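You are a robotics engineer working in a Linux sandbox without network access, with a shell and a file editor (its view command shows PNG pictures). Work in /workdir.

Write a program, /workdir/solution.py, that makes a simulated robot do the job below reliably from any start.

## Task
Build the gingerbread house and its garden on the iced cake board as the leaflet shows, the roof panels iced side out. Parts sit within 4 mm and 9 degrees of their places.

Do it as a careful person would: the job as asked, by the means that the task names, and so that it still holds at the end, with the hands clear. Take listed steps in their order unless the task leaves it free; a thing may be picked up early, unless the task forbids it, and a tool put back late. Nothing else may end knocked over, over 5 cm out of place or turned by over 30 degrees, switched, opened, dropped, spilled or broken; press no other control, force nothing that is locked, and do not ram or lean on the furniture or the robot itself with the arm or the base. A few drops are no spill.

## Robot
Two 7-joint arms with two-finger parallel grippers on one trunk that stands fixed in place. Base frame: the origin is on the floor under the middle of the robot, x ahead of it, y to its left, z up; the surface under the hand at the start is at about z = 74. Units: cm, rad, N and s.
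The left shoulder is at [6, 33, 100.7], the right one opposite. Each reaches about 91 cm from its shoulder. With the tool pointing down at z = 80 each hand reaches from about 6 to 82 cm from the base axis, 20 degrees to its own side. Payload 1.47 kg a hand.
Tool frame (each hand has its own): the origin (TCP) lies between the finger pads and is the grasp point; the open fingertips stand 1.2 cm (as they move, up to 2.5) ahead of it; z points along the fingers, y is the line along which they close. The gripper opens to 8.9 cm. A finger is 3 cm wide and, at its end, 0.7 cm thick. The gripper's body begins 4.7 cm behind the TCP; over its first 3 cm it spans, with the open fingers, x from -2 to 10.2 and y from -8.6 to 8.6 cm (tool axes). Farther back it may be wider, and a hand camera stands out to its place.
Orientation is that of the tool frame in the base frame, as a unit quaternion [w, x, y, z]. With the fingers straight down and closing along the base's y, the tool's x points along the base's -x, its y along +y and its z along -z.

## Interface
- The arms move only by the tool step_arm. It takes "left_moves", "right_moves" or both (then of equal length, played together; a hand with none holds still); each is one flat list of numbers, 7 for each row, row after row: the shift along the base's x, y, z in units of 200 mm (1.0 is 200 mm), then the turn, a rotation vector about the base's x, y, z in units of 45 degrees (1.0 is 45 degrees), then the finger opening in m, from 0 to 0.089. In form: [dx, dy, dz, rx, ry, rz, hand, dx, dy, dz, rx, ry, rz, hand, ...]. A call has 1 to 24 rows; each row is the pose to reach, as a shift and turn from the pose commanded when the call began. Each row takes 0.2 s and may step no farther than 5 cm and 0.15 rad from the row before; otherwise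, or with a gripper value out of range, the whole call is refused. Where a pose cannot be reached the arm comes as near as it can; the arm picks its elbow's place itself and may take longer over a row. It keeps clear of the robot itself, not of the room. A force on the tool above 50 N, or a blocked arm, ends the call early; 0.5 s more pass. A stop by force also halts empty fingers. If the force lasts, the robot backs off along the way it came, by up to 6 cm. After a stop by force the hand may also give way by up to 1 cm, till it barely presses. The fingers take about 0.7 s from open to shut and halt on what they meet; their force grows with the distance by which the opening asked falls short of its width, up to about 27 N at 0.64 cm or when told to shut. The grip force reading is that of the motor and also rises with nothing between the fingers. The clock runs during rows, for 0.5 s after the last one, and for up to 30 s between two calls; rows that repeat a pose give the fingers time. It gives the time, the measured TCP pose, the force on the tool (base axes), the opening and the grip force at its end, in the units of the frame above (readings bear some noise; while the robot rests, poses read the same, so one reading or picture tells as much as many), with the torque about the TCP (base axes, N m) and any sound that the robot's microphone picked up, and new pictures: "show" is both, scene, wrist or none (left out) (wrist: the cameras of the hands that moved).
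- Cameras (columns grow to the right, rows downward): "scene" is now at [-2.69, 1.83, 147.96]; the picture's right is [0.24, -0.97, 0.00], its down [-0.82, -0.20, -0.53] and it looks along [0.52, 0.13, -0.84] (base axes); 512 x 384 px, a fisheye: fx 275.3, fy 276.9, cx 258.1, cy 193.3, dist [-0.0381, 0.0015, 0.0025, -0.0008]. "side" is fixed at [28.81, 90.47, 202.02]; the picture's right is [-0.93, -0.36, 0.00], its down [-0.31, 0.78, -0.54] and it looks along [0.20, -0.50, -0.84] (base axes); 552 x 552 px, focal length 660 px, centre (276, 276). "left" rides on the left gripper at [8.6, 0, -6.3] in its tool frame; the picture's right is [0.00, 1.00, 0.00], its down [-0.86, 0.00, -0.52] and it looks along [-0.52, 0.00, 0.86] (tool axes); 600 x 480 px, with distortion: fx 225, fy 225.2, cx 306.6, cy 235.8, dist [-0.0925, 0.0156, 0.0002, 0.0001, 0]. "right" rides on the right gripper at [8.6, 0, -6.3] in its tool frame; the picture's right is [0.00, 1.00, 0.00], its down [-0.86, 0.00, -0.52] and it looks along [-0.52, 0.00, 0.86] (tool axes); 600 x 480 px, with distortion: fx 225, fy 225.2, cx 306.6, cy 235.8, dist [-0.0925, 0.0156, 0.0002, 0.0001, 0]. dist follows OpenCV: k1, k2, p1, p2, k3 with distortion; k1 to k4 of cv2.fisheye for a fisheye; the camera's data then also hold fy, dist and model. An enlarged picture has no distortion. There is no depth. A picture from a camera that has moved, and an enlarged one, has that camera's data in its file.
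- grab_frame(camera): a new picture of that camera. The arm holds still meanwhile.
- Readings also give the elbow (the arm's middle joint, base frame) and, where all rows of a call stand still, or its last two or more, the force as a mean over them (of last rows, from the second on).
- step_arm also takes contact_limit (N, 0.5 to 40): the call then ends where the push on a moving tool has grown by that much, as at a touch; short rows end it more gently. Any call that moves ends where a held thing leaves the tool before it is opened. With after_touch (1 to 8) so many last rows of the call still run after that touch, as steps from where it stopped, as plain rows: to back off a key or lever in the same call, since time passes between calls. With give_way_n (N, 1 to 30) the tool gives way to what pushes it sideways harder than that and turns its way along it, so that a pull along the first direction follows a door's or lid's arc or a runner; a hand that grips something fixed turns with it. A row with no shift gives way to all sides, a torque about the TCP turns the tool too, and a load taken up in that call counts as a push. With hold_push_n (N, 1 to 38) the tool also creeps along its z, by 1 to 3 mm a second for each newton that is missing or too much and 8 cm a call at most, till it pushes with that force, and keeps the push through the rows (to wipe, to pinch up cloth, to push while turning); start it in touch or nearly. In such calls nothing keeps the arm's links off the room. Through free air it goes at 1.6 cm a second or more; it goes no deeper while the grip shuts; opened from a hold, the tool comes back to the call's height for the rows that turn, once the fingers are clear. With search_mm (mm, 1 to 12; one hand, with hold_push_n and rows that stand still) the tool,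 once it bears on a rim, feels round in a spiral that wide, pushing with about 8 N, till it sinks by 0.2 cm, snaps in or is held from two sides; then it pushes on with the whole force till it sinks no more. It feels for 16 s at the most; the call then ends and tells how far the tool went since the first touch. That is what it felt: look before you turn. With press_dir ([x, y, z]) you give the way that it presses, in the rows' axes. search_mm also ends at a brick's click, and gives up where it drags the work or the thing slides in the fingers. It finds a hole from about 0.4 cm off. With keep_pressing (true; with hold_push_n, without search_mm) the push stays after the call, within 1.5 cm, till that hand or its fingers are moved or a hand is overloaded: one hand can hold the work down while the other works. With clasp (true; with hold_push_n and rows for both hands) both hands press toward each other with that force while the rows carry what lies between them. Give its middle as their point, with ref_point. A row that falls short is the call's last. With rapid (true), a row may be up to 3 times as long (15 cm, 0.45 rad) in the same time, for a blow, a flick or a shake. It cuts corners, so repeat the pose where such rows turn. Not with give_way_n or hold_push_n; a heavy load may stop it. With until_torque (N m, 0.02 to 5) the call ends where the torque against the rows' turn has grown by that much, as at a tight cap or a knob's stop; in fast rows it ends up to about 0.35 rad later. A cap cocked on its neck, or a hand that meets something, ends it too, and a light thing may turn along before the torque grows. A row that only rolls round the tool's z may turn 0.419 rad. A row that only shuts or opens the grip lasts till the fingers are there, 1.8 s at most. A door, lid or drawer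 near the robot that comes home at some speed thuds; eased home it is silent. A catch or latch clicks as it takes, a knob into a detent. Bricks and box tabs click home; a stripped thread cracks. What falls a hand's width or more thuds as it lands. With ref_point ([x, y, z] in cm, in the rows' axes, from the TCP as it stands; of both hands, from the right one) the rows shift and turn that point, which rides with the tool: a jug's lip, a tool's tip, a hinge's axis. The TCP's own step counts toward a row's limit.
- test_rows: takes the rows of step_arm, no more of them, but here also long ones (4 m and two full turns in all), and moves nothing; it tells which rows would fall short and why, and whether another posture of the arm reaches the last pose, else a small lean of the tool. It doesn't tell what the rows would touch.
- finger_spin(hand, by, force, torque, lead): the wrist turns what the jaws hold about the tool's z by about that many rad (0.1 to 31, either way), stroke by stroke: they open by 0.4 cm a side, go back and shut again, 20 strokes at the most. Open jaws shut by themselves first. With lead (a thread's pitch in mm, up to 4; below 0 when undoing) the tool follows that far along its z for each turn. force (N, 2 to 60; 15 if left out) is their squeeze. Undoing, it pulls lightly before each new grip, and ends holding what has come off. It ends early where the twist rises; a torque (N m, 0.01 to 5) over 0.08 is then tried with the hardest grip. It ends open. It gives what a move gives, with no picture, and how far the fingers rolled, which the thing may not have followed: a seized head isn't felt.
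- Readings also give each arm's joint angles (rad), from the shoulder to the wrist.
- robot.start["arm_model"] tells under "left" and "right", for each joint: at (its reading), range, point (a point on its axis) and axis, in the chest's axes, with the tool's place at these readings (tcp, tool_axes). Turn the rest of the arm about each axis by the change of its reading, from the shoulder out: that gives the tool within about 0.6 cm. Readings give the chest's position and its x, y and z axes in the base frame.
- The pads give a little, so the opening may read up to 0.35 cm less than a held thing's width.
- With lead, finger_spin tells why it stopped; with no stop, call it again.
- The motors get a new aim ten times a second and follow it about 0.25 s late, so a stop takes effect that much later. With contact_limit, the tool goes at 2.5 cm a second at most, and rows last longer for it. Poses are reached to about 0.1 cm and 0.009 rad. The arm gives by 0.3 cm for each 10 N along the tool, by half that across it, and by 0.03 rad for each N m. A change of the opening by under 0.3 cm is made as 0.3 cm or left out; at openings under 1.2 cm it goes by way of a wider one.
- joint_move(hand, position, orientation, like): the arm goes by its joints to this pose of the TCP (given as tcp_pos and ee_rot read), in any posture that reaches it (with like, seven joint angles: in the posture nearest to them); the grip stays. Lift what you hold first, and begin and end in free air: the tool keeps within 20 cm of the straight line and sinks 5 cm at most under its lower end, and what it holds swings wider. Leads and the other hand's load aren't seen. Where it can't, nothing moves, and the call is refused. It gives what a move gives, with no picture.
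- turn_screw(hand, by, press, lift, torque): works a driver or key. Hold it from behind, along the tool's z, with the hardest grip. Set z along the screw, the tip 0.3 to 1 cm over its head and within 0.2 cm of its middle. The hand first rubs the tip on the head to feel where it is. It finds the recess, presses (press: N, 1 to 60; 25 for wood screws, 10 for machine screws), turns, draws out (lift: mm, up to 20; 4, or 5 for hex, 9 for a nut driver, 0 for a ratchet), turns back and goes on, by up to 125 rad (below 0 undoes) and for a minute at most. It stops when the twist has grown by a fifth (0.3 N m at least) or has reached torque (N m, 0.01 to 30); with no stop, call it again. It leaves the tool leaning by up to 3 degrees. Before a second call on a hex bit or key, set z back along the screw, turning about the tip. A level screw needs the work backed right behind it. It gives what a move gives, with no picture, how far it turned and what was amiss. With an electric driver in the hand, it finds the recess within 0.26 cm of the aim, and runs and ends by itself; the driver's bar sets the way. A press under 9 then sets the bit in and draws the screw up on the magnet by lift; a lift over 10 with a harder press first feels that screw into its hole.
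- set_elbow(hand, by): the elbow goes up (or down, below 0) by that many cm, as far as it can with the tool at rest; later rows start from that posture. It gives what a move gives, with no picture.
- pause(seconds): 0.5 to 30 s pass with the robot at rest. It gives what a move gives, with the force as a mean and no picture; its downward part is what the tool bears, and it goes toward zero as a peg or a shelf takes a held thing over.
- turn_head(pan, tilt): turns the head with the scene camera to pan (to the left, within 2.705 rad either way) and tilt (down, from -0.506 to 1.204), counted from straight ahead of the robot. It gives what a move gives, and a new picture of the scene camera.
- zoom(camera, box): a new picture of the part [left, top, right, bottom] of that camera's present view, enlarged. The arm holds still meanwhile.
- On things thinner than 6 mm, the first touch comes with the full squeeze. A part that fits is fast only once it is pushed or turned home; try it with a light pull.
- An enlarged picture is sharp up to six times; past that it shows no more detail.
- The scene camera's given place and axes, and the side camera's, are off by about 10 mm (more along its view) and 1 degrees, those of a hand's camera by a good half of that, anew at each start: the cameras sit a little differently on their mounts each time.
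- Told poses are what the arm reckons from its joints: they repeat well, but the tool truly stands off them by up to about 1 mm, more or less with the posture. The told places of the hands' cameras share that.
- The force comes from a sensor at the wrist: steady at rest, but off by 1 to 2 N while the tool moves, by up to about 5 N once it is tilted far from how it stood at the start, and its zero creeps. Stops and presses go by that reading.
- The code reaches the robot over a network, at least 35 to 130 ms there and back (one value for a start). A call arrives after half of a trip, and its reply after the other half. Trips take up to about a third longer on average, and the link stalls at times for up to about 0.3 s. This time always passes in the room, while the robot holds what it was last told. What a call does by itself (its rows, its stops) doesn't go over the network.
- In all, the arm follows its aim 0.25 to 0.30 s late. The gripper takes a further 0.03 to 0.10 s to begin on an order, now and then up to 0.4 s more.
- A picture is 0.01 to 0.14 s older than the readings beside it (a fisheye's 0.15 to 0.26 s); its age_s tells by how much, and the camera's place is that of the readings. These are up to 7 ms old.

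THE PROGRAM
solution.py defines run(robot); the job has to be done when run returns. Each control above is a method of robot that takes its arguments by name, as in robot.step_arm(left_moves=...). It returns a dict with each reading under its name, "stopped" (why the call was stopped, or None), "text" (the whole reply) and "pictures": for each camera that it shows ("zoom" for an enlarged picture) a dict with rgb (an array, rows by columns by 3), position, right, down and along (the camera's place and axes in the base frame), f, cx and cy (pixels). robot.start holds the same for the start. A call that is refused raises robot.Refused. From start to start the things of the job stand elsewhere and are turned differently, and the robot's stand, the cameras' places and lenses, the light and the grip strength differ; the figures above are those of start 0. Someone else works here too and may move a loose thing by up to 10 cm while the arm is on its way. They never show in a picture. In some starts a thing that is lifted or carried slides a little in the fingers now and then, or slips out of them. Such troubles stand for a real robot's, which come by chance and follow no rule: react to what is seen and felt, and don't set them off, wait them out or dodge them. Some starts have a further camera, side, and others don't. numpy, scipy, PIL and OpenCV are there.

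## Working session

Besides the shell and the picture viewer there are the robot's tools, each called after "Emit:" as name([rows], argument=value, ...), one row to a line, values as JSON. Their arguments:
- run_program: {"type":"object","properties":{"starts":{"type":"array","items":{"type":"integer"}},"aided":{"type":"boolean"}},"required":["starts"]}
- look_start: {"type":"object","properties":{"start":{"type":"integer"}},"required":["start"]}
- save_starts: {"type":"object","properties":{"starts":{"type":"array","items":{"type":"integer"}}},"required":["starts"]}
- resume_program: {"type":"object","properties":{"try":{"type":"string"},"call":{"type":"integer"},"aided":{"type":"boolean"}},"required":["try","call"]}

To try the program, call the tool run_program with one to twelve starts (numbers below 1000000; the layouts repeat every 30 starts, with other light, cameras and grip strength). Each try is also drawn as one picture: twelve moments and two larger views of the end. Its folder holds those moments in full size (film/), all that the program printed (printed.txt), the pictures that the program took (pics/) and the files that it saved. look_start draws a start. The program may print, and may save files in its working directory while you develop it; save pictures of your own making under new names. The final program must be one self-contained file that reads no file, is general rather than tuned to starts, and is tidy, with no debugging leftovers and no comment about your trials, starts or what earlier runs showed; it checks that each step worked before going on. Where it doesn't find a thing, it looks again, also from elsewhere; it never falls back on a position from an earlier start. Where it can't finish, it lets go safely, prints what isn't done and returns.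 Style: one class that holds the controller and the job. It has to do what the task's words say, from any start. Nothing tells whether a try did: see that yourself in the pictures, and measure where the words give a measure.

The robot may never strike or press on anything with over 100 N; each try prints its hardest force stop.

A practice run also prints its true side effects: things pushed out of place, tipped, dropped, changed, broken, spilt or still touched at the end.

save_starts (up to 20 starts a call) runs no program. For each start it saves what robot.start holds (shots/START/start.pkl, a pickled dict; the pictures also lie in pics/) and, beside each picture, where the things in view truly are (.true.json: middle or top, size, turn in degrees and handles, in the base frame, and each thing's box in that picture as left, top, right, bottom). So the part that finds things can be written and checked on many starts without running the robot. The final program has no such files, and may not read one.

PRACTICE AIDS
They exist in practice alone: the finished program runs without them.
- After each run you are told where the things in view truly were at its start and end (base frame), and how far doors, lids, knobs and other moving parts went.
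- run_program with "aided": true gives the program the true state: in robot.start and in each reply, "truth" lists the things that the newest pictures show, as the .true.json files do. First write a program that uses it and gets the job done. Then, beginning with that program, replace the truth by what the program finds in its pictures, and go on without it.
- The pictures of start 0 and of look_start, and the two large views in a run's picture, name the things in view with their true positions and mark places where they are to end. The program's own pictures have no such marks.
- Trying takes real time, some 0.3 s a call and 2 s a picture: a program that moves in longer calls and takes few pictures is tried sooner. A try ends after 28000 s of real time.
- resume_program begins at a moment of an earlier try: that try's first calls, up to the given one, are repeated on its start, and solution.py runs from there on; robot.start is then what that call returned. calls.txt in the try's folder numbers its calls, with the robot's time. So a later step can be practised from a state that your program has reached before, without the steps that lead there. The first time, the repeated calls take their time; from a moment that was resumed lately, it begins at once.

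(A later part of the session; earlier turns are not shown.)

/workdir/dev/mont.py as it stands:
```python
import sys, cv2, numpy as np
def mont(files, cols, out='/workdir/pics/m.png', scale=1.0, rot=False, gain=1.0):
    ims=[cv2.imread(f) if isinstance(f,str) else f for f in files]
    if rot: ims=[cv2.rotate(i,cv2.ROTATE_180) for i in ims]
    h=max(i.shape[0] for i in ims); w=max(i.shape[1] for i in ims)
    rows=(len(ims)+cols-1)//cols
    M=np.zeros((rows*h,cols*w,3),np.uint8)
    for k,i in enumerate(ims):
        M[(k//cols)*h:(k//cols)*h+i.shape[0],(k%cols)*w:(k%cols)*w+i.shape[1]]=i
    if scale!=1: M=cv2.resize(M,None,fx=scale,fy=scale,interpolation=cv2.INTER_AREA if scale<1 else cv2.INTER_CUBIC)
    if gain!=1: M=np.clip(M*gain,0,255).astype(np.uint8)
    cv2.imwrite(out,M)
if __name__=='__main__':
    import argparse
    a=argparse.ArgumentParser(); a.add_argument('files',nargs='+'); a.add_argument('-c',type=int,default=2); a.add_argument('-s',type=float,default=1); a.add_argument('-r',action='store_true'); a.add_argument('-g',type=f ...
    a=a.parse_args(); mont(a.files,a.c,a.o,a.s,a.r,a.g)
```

Emit:
run_program(starts=[0,8,31,33], aided=true)

```text
start 0: the program ran to its end; ended at 321 s after 113 calls; force stops 0; side effects: ginger drop1 broken; ginger drop1 is still touched; picture: runs/020_start0/film.png
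truly, at the start (base frame, cm): iced cake board middle [51.1, 14.6, 75.0], turned 170.0 degrees; gingerbread wall middle [47.6, 59.6, 78.2], turned -115.0 degrees; gingerbread gable middle [61.2, 46.2, 80.9], turned -115.0 degrees; gingerbread roof panel middle [50.3, 51.3, 79.2], turned -115.0 degrees; tree foot middle [73.1, -9.6, 77.5], turned -86.0 degrees; tree top middle [78.6, -9.3, 78.8], turned -86.0 degrees; gingerbread man middle [67.6, -10.0, 78.1], turned -86.0 degrees; gingerbread fence middle [62.1, -9.8, 76.6], turned -86.0 degrees; gingerbread wall middle [42.2, 48.1, 78.2], turned -115.0 degrees; gingerbread gable middle [66.1, 43.8, 80.9], turned -115.0 degrees; gingerbread roof panel middle [55.6, 48.8, 79.2], turned -115.0 degrees; tree foot middle [73.7, -19.6, 77.5], turned -86.0 degrees; tree top middle [79.2, -19.3, 78.8], turned -86.0 degrees; gingerbread man middle [68.2, -20.0, 78.1], turned -86.0 degrees; gingerbread fence middle [62.8, -20.8, 76.6], turned -86.0 degrees; candy stick middle [53.6, 38.2, 76.3], turned -25.0 degrees
truly, at the end (base frame, cm): iced cake board middle [51.1, 14.6, 75.0], turned 170.0 degrees; gingerbread wall middle [47.6, 59.6, 78.2], turned -115.0 degrees; gingerbread gable middle [61.2, 46.2, 80.9], turned -115.0 degrees; gingerbread roof panel middle [50.3, 51.3, 79.2], turned -115.0 degrees; tree foot middle [73.1, -9.6, 77.5], turned -86.0 degrees; tree top middle [78.6, -9.3, 78.8], turned -86.0 degrees; gingerbread man middle [67.6, -10.0, 78.1], turned -86.0 degrees; gingerbread fence middle [62.1, -9.8, 76.6], turned -86.0 degrees; gingerbread wall middle [42.2, 48.1, 78.2], turned -115.0 degrees; gingerbread gable middle [66.1, 43.8, 80.9], turned -115.0 degrees; gingerbread roof panel middle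 [55.6, 48.8, 79.2], turned -115.0 degrees; tree foot middle [73.7, -19.6, 77.5], turned -86.0 degrees; tree top middle [79.2, -19.3, 78.8], turned -86.0 degrees; gingerbread man middle [68.2, -20.0, 78.1], turned -86.0 degrees; gingerbread fence middle [62.8, -20.8, 76.6], turned -86.0 degrees; candy stick middle [53.6, 38.2, 76.3], turned -25.0 degrees
py", line 1487, in ferry
    self.carry(hand, gumdrop, raised(goal, 4))
    ~~~~~~~~~~^^^^^^^^^^^^^^^^^^^^^^^^^^^^^^^^
  File "solution.py", line 1277, in carry
    raise Trouble(f"the {part.name} has slipped out of the fingers")
<run_path>.Trouble: the yellow gumdrop has slipped out of the fingers

start 8: the program ran to its end; ended at 1178 s after 462 calls; force stops 0; side effects: ginger drop0 broken; picture: runs/020_start8/film.png
truly, at the start (base frame, cm): iced cake board middle [61.9, 8.4, 75.0], turned -7.0 degrees; gingerbread wall middle [57.3, 53.0, 78.2], turned -103.0 degrees; gingerbread gable middle [73.4, 42.7, 80.9], turned -103.0 degrees; gingerbread roof panel middle [61.7, 45.4, 79.2], turned -103.0 degrees; tree foot middle [72.6, -19.3, 77.5], turned -99.0 degrees; tree top middle [78.1, -20.1, 78.8], turned -99.0 degrees; gingerbread man middle [67.2, -18.5, 78.1], turned -99.0 degrees; gingerbread fence middle [61.8, -17.2, 76.6], turned -99.0 degrees; gingerbread wall middle [54.4, 40.6, 78.2], turned -103.0 degrees; gingerbread gable middle [78.7, 41.4, 80.9], turned -103.0 degrees; gingerbread roof panel middle [67.3, 44.1, 79.2], turned -103.0 degrees; tree foot middle [71.1, -29.2, 77.5], turned -99.0 degrees; tree top middle [76.6, -30.0, 78.8], turned -99.0 degrees; gingerbread man middle [65.7, -28.4, 78.1], turned -99.0 degrees; gingerbread fence middle [60.2, -28.0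, 76.6], turned -99.0 degrees; candy stick middle [67.6, 33.4, 76.3], turned -13.0 degrees
truly, at the end (base frame, cm): iced cake board middle [50.4, 1.5, 75.0], turned -6.0 degrees; gingerbread wall middle [46.4, 6.5, 78.6], turned 83.0 degrees; gingerbread gable middle [51.3, 9.6, 81.3], turned 173.0 degrees; gingerbread roof panel middle [47.6, 6.3, 84.4], turned -96.0 degrees; tree foot middle [39.9, 7.2, 77.9], turned -96.0 degrees; tree top middle [39.9, 7.2, 79.2], turned -6.0 degrees; gingerbread man middle [61.4, -24.4, 78.1], turned -98.0 degrees; gingerbread fence middle [56.0, -23.1, 76.6], turned -99.0 degrees; gingerbread wall middle [55.4, 5.5, 78.6], turned 83.0 degrees; gingerbread gable middle [50.5, 2.5, 81.3], turned 174.0 degrees; gingerbread roof panel middle [54.1, 5.7, 84.4], turned 84.0 degrees; tree foot middle [61.9, 4.7, 77.9], turned -97.0 degrees; tree top middle [61.9, 4.7, 79.2], turned 174.0 degrees; gingerbread man middle [59.9, -34.2, 78.1], turned -98.0 degrees; gingerbread fence middle [54.4, -33.9, 76.6], turned -99.0 degrees; candy stick middle [50.9, 6.1, 87.8], turned 84.0 degrees
 "solution.py", line 1472, in pick
    self.close_on(hand, gumdrop, grasp)
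    ~~~~~~~~~~~~~^^^^^^^^^^^^^^^^^^^^^^
  File "solution.py", line 1236, in close_on
    raise Trouble(f"the {part.name} did not come between the fingers")
<run_path>.Trouble: the red gumdrop did not come between the fingers

start 31: the program ran to its end; ended at 279 s after 91 calls; force stops 0; side effects: ginger drop0 broken; picture: runs/020_start31/film.png
truly, at the start (base frame, cm): iced cake board middle [68.8, 19.2, 75.0], turned 175.0 degrees; gingerbread wall middle [52.0, 54.3, 78.2], turned -64.0 degrees; gingerbread gable middle [71.0, 56.4, 80.9], turned -64.0 degrees; gingerbread roof panel middle [60.2, 51.1, 79.2], turned -64.0 degrees; tree foot middle [71.0, -6.0, 77.5], turned -90.0 degrees; tree top middle [76.5, -6.0, 78.8], turned -90.0 degrees; gingerbread man middle [65.5, -6.0, 78.1], turned -90.0 degrees; gingerbread fence middle [60.0, -5.5, 76.6], turned -90.0 degrees; gingerbread wall middle [57.6, 42.7, 78.2], turned -64.0 degrees; gingerbread gable middle [76.0, 58.8, 80.9], turned -64.0 degrees; gingerbread roof panel middle [65.4, 53.7, 79.2], turned -64.0 degrees; tree foot middle [71.0, -16.0, 77.5], turned -90.0 degrees; tree top middle [76.5, -16.0, 78.8], turned -90.0 degrees; gingerbread man middle [65.5, -16.0, 78.1], turned -90.0 degrees; gingerbread fence middle [60.0, -16.5, 76.6], turned -90.0 degrees; candy stick middle [72.4, 45.5, 76.3], turned 26.0 degrees
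truly, at the end (base frame, cm): iced cake board middle [68.8, 19.2, 75.0], turned 175.0 degrees; gingerbread wall middle [52.0, 54.3, 78.2], turned -64.0 degrees; gingerbread gable middle [71.0, 56.4, 80.9], turned -64.0 degrees; gingerbread roof panel middle [60.2, 51.1, 79.2], turned -64.0 degrees; tree foot middle [71.0, -6.0, 77.5], turned -90.0 degrees; tree top middle [76.5, -6.0, 78.8], turned -90.0 degrees; gingerbread man middle [65.5, -6.0, 78.1], turned -90.0 degrees; gingerbread fence middle [60.0, -5.5, 76.6], turned -90.0 degrees; gingerbread wall middle [57.6, 42.7, 78.2], turned -64.0 degrees; gingerbread gable middle [76.0, 58.8, 80.9], turned -64.0 degrees; gingerbread roof panel middle [65.4, 53.7, 79.2], turned -64.0 degrees; tree foot middle [71.0, -16.0, 77.5], turned -90.0 degrees; tree top middle [76.5, -16.0, 78.8], turned -90.0 degrees; gingerbread man middle [65.5, -16.0, 78.1], turned -90.0 degrees; gingerbread fence middle [60.0, -16.5, 76.6], turned -90.0 degrees; candy stick middle [72.4, 45.5, 76.3], turned 26.0 degrees
 persist
    return step(*arguments)
  File "solution.py", line 1119, in arrange
    self.ferry(gumdrop, swept > 0)
    ~~~~~~~~~~^^^^^^^^^^^^^^^^^^^^
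  File "solution.py", line 1482, in ferry
    raise Trouble(f"no way to take the {gumdrop.name}")
<run_path>.Trouble: no way to take the red gumdrop

start 33: the program ran to its end; ended at 578 s after 222 calls; force stops 0; side effects: none; picture: runs/020_start33/film.png
truly, at the start (base frame, cm): iced cake board middle [69.1, 16.5, 75.0], turned 0.0 degrees; gingerbread wall middle [57.9, 61.0, 78.2], turned -112.0 degrees; gingerbread gable middle [72.2, 48.4, 80.9], turned -112.0 degrees; gingerbread roof panel middle [61.1, 52.9, 79.2], turned -112.0 degrees; tree foot middle [62.4, -13.7, 77.5], turned -75.0 degrees; tree top middle [67.7, -12.2, 78.8], turned -75.0 degrees; gingerbread man middle [57.1, -15.1, 78.1], turned -75.0 degrees; gingerbread fence middle [51.6, -16.1, 76.6], turned -75.0 degrees; gingerbread wall middle [53.1, 49.1, 78.2], turned -112.0 degrees; gingerbread gable middle [77.3, 46.4, 80.9], turned -112.0 degrees; gingerbread roof panel middle [66.5, 50.7, 79.2], turned -112.0 degrees; tree foot middle [65.0, -23.3, 77.5], turned -75.0 degrees; tree top middle [70.3, -21.9, 78.8], turned -75.0 degrees; gingerbread man middle [59.7, -24.7, 78.1], turned -75.0 degrees; gingerbread fence middle [54.5, -26.7, 76.6], turned -75.0 degrees; candy stick middle [65.1, 40.0, 76.3], turned -22.0 degrees
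truly, at the end (base frame, cm): iced cake board middle [48.2, 1.8, 75.0], turned 0.0 degrees; gingerbread wall middle [43.7, 6.3, 78.6], turned 90.0 degrees; gingerbread gable middle [48.1, 10.0, 81.3], turned -180.0 degrees; gingerbread roof panel middle [55.3, 51.4, 79.2], turned -112.0 degrees; tree foot middle [62.1, -22.2, 77.5], turned -74.0 degrees; tree top middle [67.4, -20.6, 78.8], turned -74.0 degrees; gingerbread man middle [56.9, -23.7, 78.1], turned -74.0 degrees; gingerbread fence middle [51.4, -24.7, 76.6], turned -74.0 degrees; gingerbread wall middle [52.7, 6.3, 78.6], turned 90.0 degrees; gingerbread gable middle [69.9, 44.7, 80.9], turned -112.0 degrees; gingerbread roof panel middle [60.7, 49.3, 79.2], turned -112.0 degrees; tree foot middle [64.9, -31.8, 77.5], turned -74.0 degrees; tree top middle [70.2, -30.2, 78.8], turned -74.0 degrees; gingerbread man middle [59.6, -33.3, 78.1], turned -74.0 degrees; gingerbread fence middle [54.4, -35.2, 76.6], turned -74.0 degrees; candy stick middle [59.3, 38.6, 76.3], turned -22.0 degrees
  self.take(hand, part)
    ~~~~~~~~~^^^^^^^^^^^^
  File "solution.py", line 1261, in take
    grasp = self.choose_grasp(hand, part)
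  File "solution.py", line 1211, in choose_grasp
    raise Trouble(f"no way to take and place the {part.name}")
<run_path>.Trouble: no way to take and place the gable
```

```bash
cd /workdir; for s in 0 31 8; do echo S$s; awk '/layout|put tree top/{p=1} p' runs/020_start$s/log.txt | awk -v s=$s 's!=8 || /put tree top/{n++} s!=8 || n>=2' | grep -v "servo\|^  File\|^    \S\|^     \|fit board\|fit garden" | cut -c1-175 | head -22; done; grep -h icing runs/020*/log.txt
```

```text
S0
   layout [('garden rack', array([ -7.5, -10.5,   0. ])), ('board', array([-3., -9.,  0.]))]
   fit yellow gumdrop v[53] reach 0.45 support 1.00 moved [ 0.06  0.11 -0.   -0.   -0.   -0.  ] 
   ferry 0.11771682728246151 right [-0.15 -0.15  2.74] ypr [  45.   -6. -180.] [ 38. -17.  74.] ypr [60. -0.  0.]
   fit yellow gumdrop v[56] reach 0.5 support 1.00 moved [-0.03 -0.03 -0.   -0.   -0.    0.  ] 
TROUBLE the yellow gumdrop did not come between the fingers
== #62 t=196 cpu=56 real=257 trouble
   layout [('garden rack', array([ -7.5, -10.5,   0. ])), ('board', array([-3., -9.,  0.]))]
   fit yellow gumdrop v[64] reach 0.45 support 0.57 moved [-0.14 -0.03 -0.    0.    0.   -0.  ] 
   fit yellow gumdrop v[64] reach 0.45 support 0.39 moved [  0.    -0.31   0.03 -26.83  -0.     0.  ] 
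   fit yellow gumdrop v[64] reach 0.45 support 0.39 moved [ 0.    0.24  0.03 13.85  0.   -0.  ] 
   fit yellow gumdrop v[64] reach 0.45 support 0.37 moved [ 0.    0.07 -0.04 10.76  0.   -0.  ] 
   fit yellow gumdrop v[64] reach 0.45 support 0.25 moved [  0.    -0.25   0.14 -13.94  -0.     0.  ] 
   fit yellow gumdrop v[64] reach 0.45 support 0.27 moved [-0.   -0.06  0.12 -9.2   0.    0.  ] 
   fit yellow gumdrop v[64] reach 0.45 support 0.42 moved [ 0.    0.12  0.06  7.5  -0.   -0.  ] 
   fit yellow gumdrop v[64] reach 0.45 support 0.40 moved [ 0.    0.1   0.11 11.89  0.   -0.  ] 
   fit yellow gumdrop v[64] reach 0.45 support 0.14 moved [ -0.    -0.12   0.16 -14.43   0.    -0.  ] 
   fit yellow gumdrop v[64] reach 0.45 support 0.58 moved [-0.09 -0.36 -0.43 -2.43 -6.63  0.  ] 
   fit yellow gumdrop v[64] reach 0.45 support 0.47 moved [ 0.2  -0.13 -0.11 -5.93 12.24 -0.  ] 
   fit yellow gumdrop v[64] reach 0.45 support 0.56 moved [ 0.51  0.07 -0.21  7.84  3.16 -0.  ] 
   fit yellow gumdrop v[64] reach 0.45 support 0.49 moved [ 0.28  0.16 -0.18  9.4  11.04  0.  ] 
   fit yellow gumdrop v[64] reach 0.45 support 0.40 moved [ 0.01 -0.07 -0.2  12.74 -9.81  0.  ] 
   fit yellow gumdrop v[64] reach 0.45 support 0.26 moved [  0.02   0.01  -0.15   8.16 -28.6   -0.  ] 
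S31
   layout [('garden rack', array([ -6., -12.,   0.])), ('board', array([-21., -12.,   0.])), ('house rack', array([-7.5, -3. ,  0. ]))]
   fit yellow gumdrop v[50] reach 0.45 support 1.00 moved [-0.11  0.05 -0.    0.    0.    0.  ] 
   ferry 4.585921252851238e-21 right [-0.   0.   2.6] ypr [ 45.  -0. 180.] [38. -9. 74.] ypr [15.  0. -0.]
   fit yellow gumdrop v[53] reach 0.5 support 1.00 moved [ 0.03 -0.04 -0.    0.    0.   -0.  ] 
   gripped 1.48 28.2
   hover 1.48 
   fit red gumdrop v[65] reach 0.45 support 1.00 moved [-0.06 -0.11 -0.   -0.    0.    0.  ] 
   ferry 0.11771682080036958 right [-0.21 -0.    2.74] ypr [  -0.   -6. -180.] [ 38. -15.  74.] ypr [75.  0. -0.]
   fit red gumdrop v[67] reach 0.5 support 1.00 moved [-0.02  0.02 -0.   -0.    0.    0.  ] 
TROUBLE the red gumdrop did not come between the fingers
== #73 t=220 cpu=55 real=281 trouble
   layout [('garden rack', array([ -6., -12.,   0.])), ('board', array([-21., -12.,   0.])), ('house rack', array([-7.5, -3. ,  0. ]))]
   fit red gumdrop v[75] reach 0.45 support 0.60 moved [-0.05 -0.02 -0.    0.   -0.   -0.  ] 
   fit red gumdrop v[75] reach 0.45 support 0.39 moved [-0.    0.01 -0.05  6.72  0.   -0.  ] 
   fit red gumdrop v[75] reach 0.45 support 0.37 moved [-0.    0.23 -0.15 23.74 -0.   -0.  ] 
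   fit red gumdrop v[75] reach 0.45 support 0.45 moved [  0.    -0.18   0.21 -19.96   0.    -0.  ] 
   fit red gumdrop v[75] reach 0.45 support 0.52 moved [ 0.    0.02 -0.08  0.85  0.    0.  ] 
   fit red gumdrop v[75] reach 0.45 support 0.26 moved [ 0.    0.12  0.06 11.43 -0.   -0.  ] 
   fit red gumdrop v[75] reach 0.45 support 0.39 moved [-0.    0.29 -0.15 10.35 -0.   -0.  ] 
   fit red gumdrop v[75] reach 0.45 support 0.43 moved [ -0.    -0.18  -0.05 -16.15   0.     0.  ] 
   fit red gumdrop v[75] reach 0.45 support 0.46 moved [ 0.    0.21 -0.01 12.9  -0.   -0.  ] 
   fit red gumdrop v[75] reach 0.45 support 0.93 moved [-0.19  0.4  -0.39  8.35 -1.21 -0.  ] 
S8
== #381 t=959 cpu=147 real=1350 put tree top
   fit yellow gumdrop v[383] reach 0.45 support 1.00 moved [ 0.06  0.16 -0.    0.   -0.   -0.  ] 
   plan 12.412495722093219 [ 90.85 -22.13  74.  ] ypr [-0. -0.  0.]
   plant right [-1.03 -0.    3.11] ypr [  0. -48. 180.] [47.91 -2.8  75.5 ] ypr [120.  -0.   0.]
   fit yellow gumdrop v[385] reach 0.5 support 1.00 moved [-0.03 -0.07  0.   -0.    0.   -0.  ] 
   gripped 1.48 27.8
   hover 1.48 
   #397 stopped: stopped in row 7 (right hand): the force on the tool changed by as much as was asked; the 
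   sank [ 0.14 -0.03 -0.08  0.03 -0.22  0.04] 0.16 [-0.3, -0.6, -0.6] 
   searched [ 0.23 -0.09  0.24  0.87 -0.25 -0.59] 0.01 [-0.1, -1.0, 1.0] 
   placed 0.8391167192429022 
   fit yellow gumdrop v[402] reach 0.5 support 1.00 moved [-0.1  -0.01 -0.11  0.86  0.58  0.02] 
== #402 t=1025 cpu=151 real=1481 put yellow gumdrop
   fit red gumdrop v[404] reach 0.45 support 0.12 moved [ 0.16  0.01 -0.    0.   -0.   -0.  ] 
   fit red gumdrop v[404] reach 0.45 support 0.54 moved [-0.   -0.7   0.06 -3.81  0.    0.  ] 
   fit red gumdrop v[404] reach 0.45 support 0.61 moved [-0.   -0.47 -0.51  2.49 -0.    0.  ] 
   fit red gumdrop v[404] reach 0.45 support 0.85 moved [-0.   -0.22 -0.82 -4.87  0.   -0.  ] 
   fit red gumdrop v[404] reach 0.45 support 0.79 moved [-0.    0.32 -0.72  2.72 -0.    0.  ] 
   fit red gumdrop v[404] reach 0.45 support 0.74 moved [-0.    0.68 -0.29  4.16  0.   -0.  ] 
   fit red gumdrop v[404] reach 0.45 support 0.50 moved [-0.    0.91  0.22 22.87  0.   -0.  ] 
   fit red gumdrop v[404] reach 0.45 support 0.10 moved [-0.    0.26  0.01  6.79 -0.    0.  ] 
   fit red gumdrop v[404] reach 0.45 support 0.26 moved [ -0.   -0.6   0.1 -17.9   0.   -0. ] 
   icing -1 0.68432117 241
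   icing -1 0.7039143 261
```

```bash
cd /workdir; grep -h "gripped\|hover\|TROUBLE\|ferry " runs/020_start0/log.txt | cut -c1-110; grep -h "TROUBLE" runs/020_start31/log.txt runs/020_start8/log.txt | sort | uniq -c; cat > dev/s4.py <<'EOF'
def script(b):
    r=b.robot.turn_head(pan=0.05,tilt=0.62)
    cv2.imwrite('head.png',r['pictures']['scene']['rgb'][:,:,::-1])
EOF
python dev/mont.py shots/{0,1,2,3,4,8}/pics/000_scene.png -c 3 -s 0.8
```

```text
   ferry 0.11771682728246151 right [-0.15 -0.15  2.74] ypr [  45.   -6. -180.] [ 38. -17.  74.] ypr [60. -0.  
TROUBLE the yellow gumdrop did not come between the fingers
   ferry 0.11771678132654449 right [-0.15 -0.15  2.74] ypr [ 45.  -6. 180.] [ 38. -17.  74.] ypr [60.  0.  0.]
TROUBLE the yellow gumdrop did not come between the fingers
   ferry 0.11771677766922539 right [-0.15 -0.15  2.74] ypr [ 45.  -6. 180.] [ 38. -17.  74.] ypr [60.  0.  0.]
TROUBLE the yellow gumdrop did not come between the fingers
   ferry 0.11771678571102784 right [-0.15 -0.15  2.74] ypr [ 45.  -6. 180.] [ 38. -17.  74.] ypr [60.  0.  0.]
TROUBLE the yellow gumdrop did not come between the fingers
   ferry 0.1177167777883722 right [-0.15 -0.15  2.74] ypr [ 45.  -6. 180.] [ 38. -17.  74.] ypr [60.  0.  0.]
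TROUBLE the yellow gumdrop did not come between the fingers
   ferry 0.114532231483472 right [-0.55  0.    2.6 ] ypr [  0.  -0. 180.] [ 38. -17.  74.] ypr [60.  0.  0.]
   gripped 1.43 27.0
   hover 1.39 
TROUBLE the yellow gumdrop has slipped out of the fingers
      4 TROUBLE no way to take the red gumdrop
      1 TROUBLE the board does not slide
      8 TROUBLE the red gumdrop did not come between the fingers
```

View /workdir/pics/m.png

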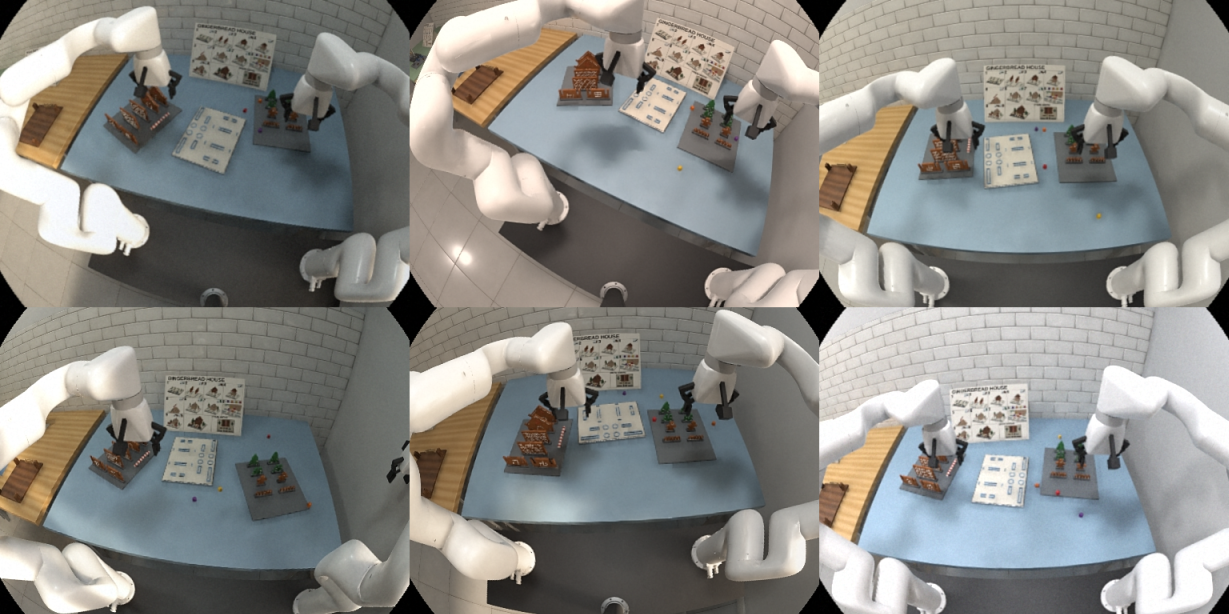

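```bash
cd /workdir; ls; ls src dev; wc -l src/*.py; cat dev/build.py dev/ed.py dev/s4.py dev/s5.py
```

```text
dev
pics
runs
shots
solution.py
src
start0
dev:
_all.py
base.py
board.pkl
build.py
cal0.py
ed.py
eng.py
fit0.pkl
fit1.pkl
fit2.pkl
fit3.pkl
fit4.pkl
fit5.pkl
fit6.pkl
fit7.pkl
fit8.pkl
fit9.pkl
fitboard.py
geo.py
he0.pkl
mont.py
off.py
outl.py
p1.py
p2.py
p3.py
p4.py
p5.py
p6.py
p7.py
p8.py
s1.py
s2.py
s3.py
s4.py
s5.py
t1.py
t10.py
t11.py
t12.py
t13.py
t14.py
t2.py
t3.py
t4.py
t5.py
t6.py
t7.py
t8.py
t9.py
top.py
w0.pkl
w1.pkl
w2.pkl
w3.pkl
w4.pkl
w5.pkl
w6.pkl
w7.pkl
w8.pkl
w9.pkl

src:
a_geometry.py
b_models.py
c_vision.py
d_head.py
e_move.py
f_see.py
g_ready.py
h_layout.py
j_panels.py
k_loose.py
m_job.py
z_dev.py
  121 src/a_geometry.py
  160 src/b_models.py
  126 src/c_vision.py
   98 src/d_head.py
  179 src/e_move.py
  269 src/f_see.py
   89 src/g_ready.py
  130 src/h_layout.py
  173 src/j_panels.py
  168 src/k_loose.py
   31 src/m_job.py
   75 src/z_dev.py
 1619 total
"""build.py SCRIPTFILE [RUN CALL] -> solution.py with the dev harness"""
import sys,glob
src=''.join(open(f).read() for f in sorted(glob.glob('/workdir/src/[a-y]_*.py')))
if sys.argv[1]=='final': out=src
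else:
    out=src+open('/workdir/src/z_dev.py').read()+f"\nRESUME={(sys.argv[2],int(sys.argv[3])) if len(sys.argv)>2 else None!r}\n"+open(sys.argv[1]).read()
compile(out,'solution.py','exec'); open('/workdir/solution.py','w').write(out)
def sub(f,a,b,n=1):
    f='/workdir/src/'+f; s=open(f).read(); assert s.count(a)>=1,(f,a); open(f,'w').write(s.replace(a,b) if n==0 else s.replace(a,b,n))
def method(f,name,text):
    """replace a method (and its decorators) by text"""
    import re
    f='/workdir/src/'+f; s=open(f).read()
    m=re.search(r'(    @\w+\n)?    def '+name+r'\(.*?(?=\n\n    (def |@|# ---)|\Z)',s,re.S); assert m,name
    tail=s[m.end():]
    if not text.strip(): tail=tail[2:]
    open(f,'w').write(s[:m.start()]+text.strip('\n')+(tail if tail or not text.strip() else '\n'))
def script(b):
    r=b.robot.turn_head(pan=0.05,tilt=0.62)
    cv2.imwrite('head.png',r['pictures']['scene']['rgb'][:,:,::-1])
def script(b):
    b.survey(); b.mark('surveyed')
    for g in b.gumdrops: log(g.name,pose_text(b.pose(g)))
    b.arrange(); b.mark('arranged')
    for g in b.gumdrops:
        b.persist(b.plant,g); b.mark('put '+g.name)
```

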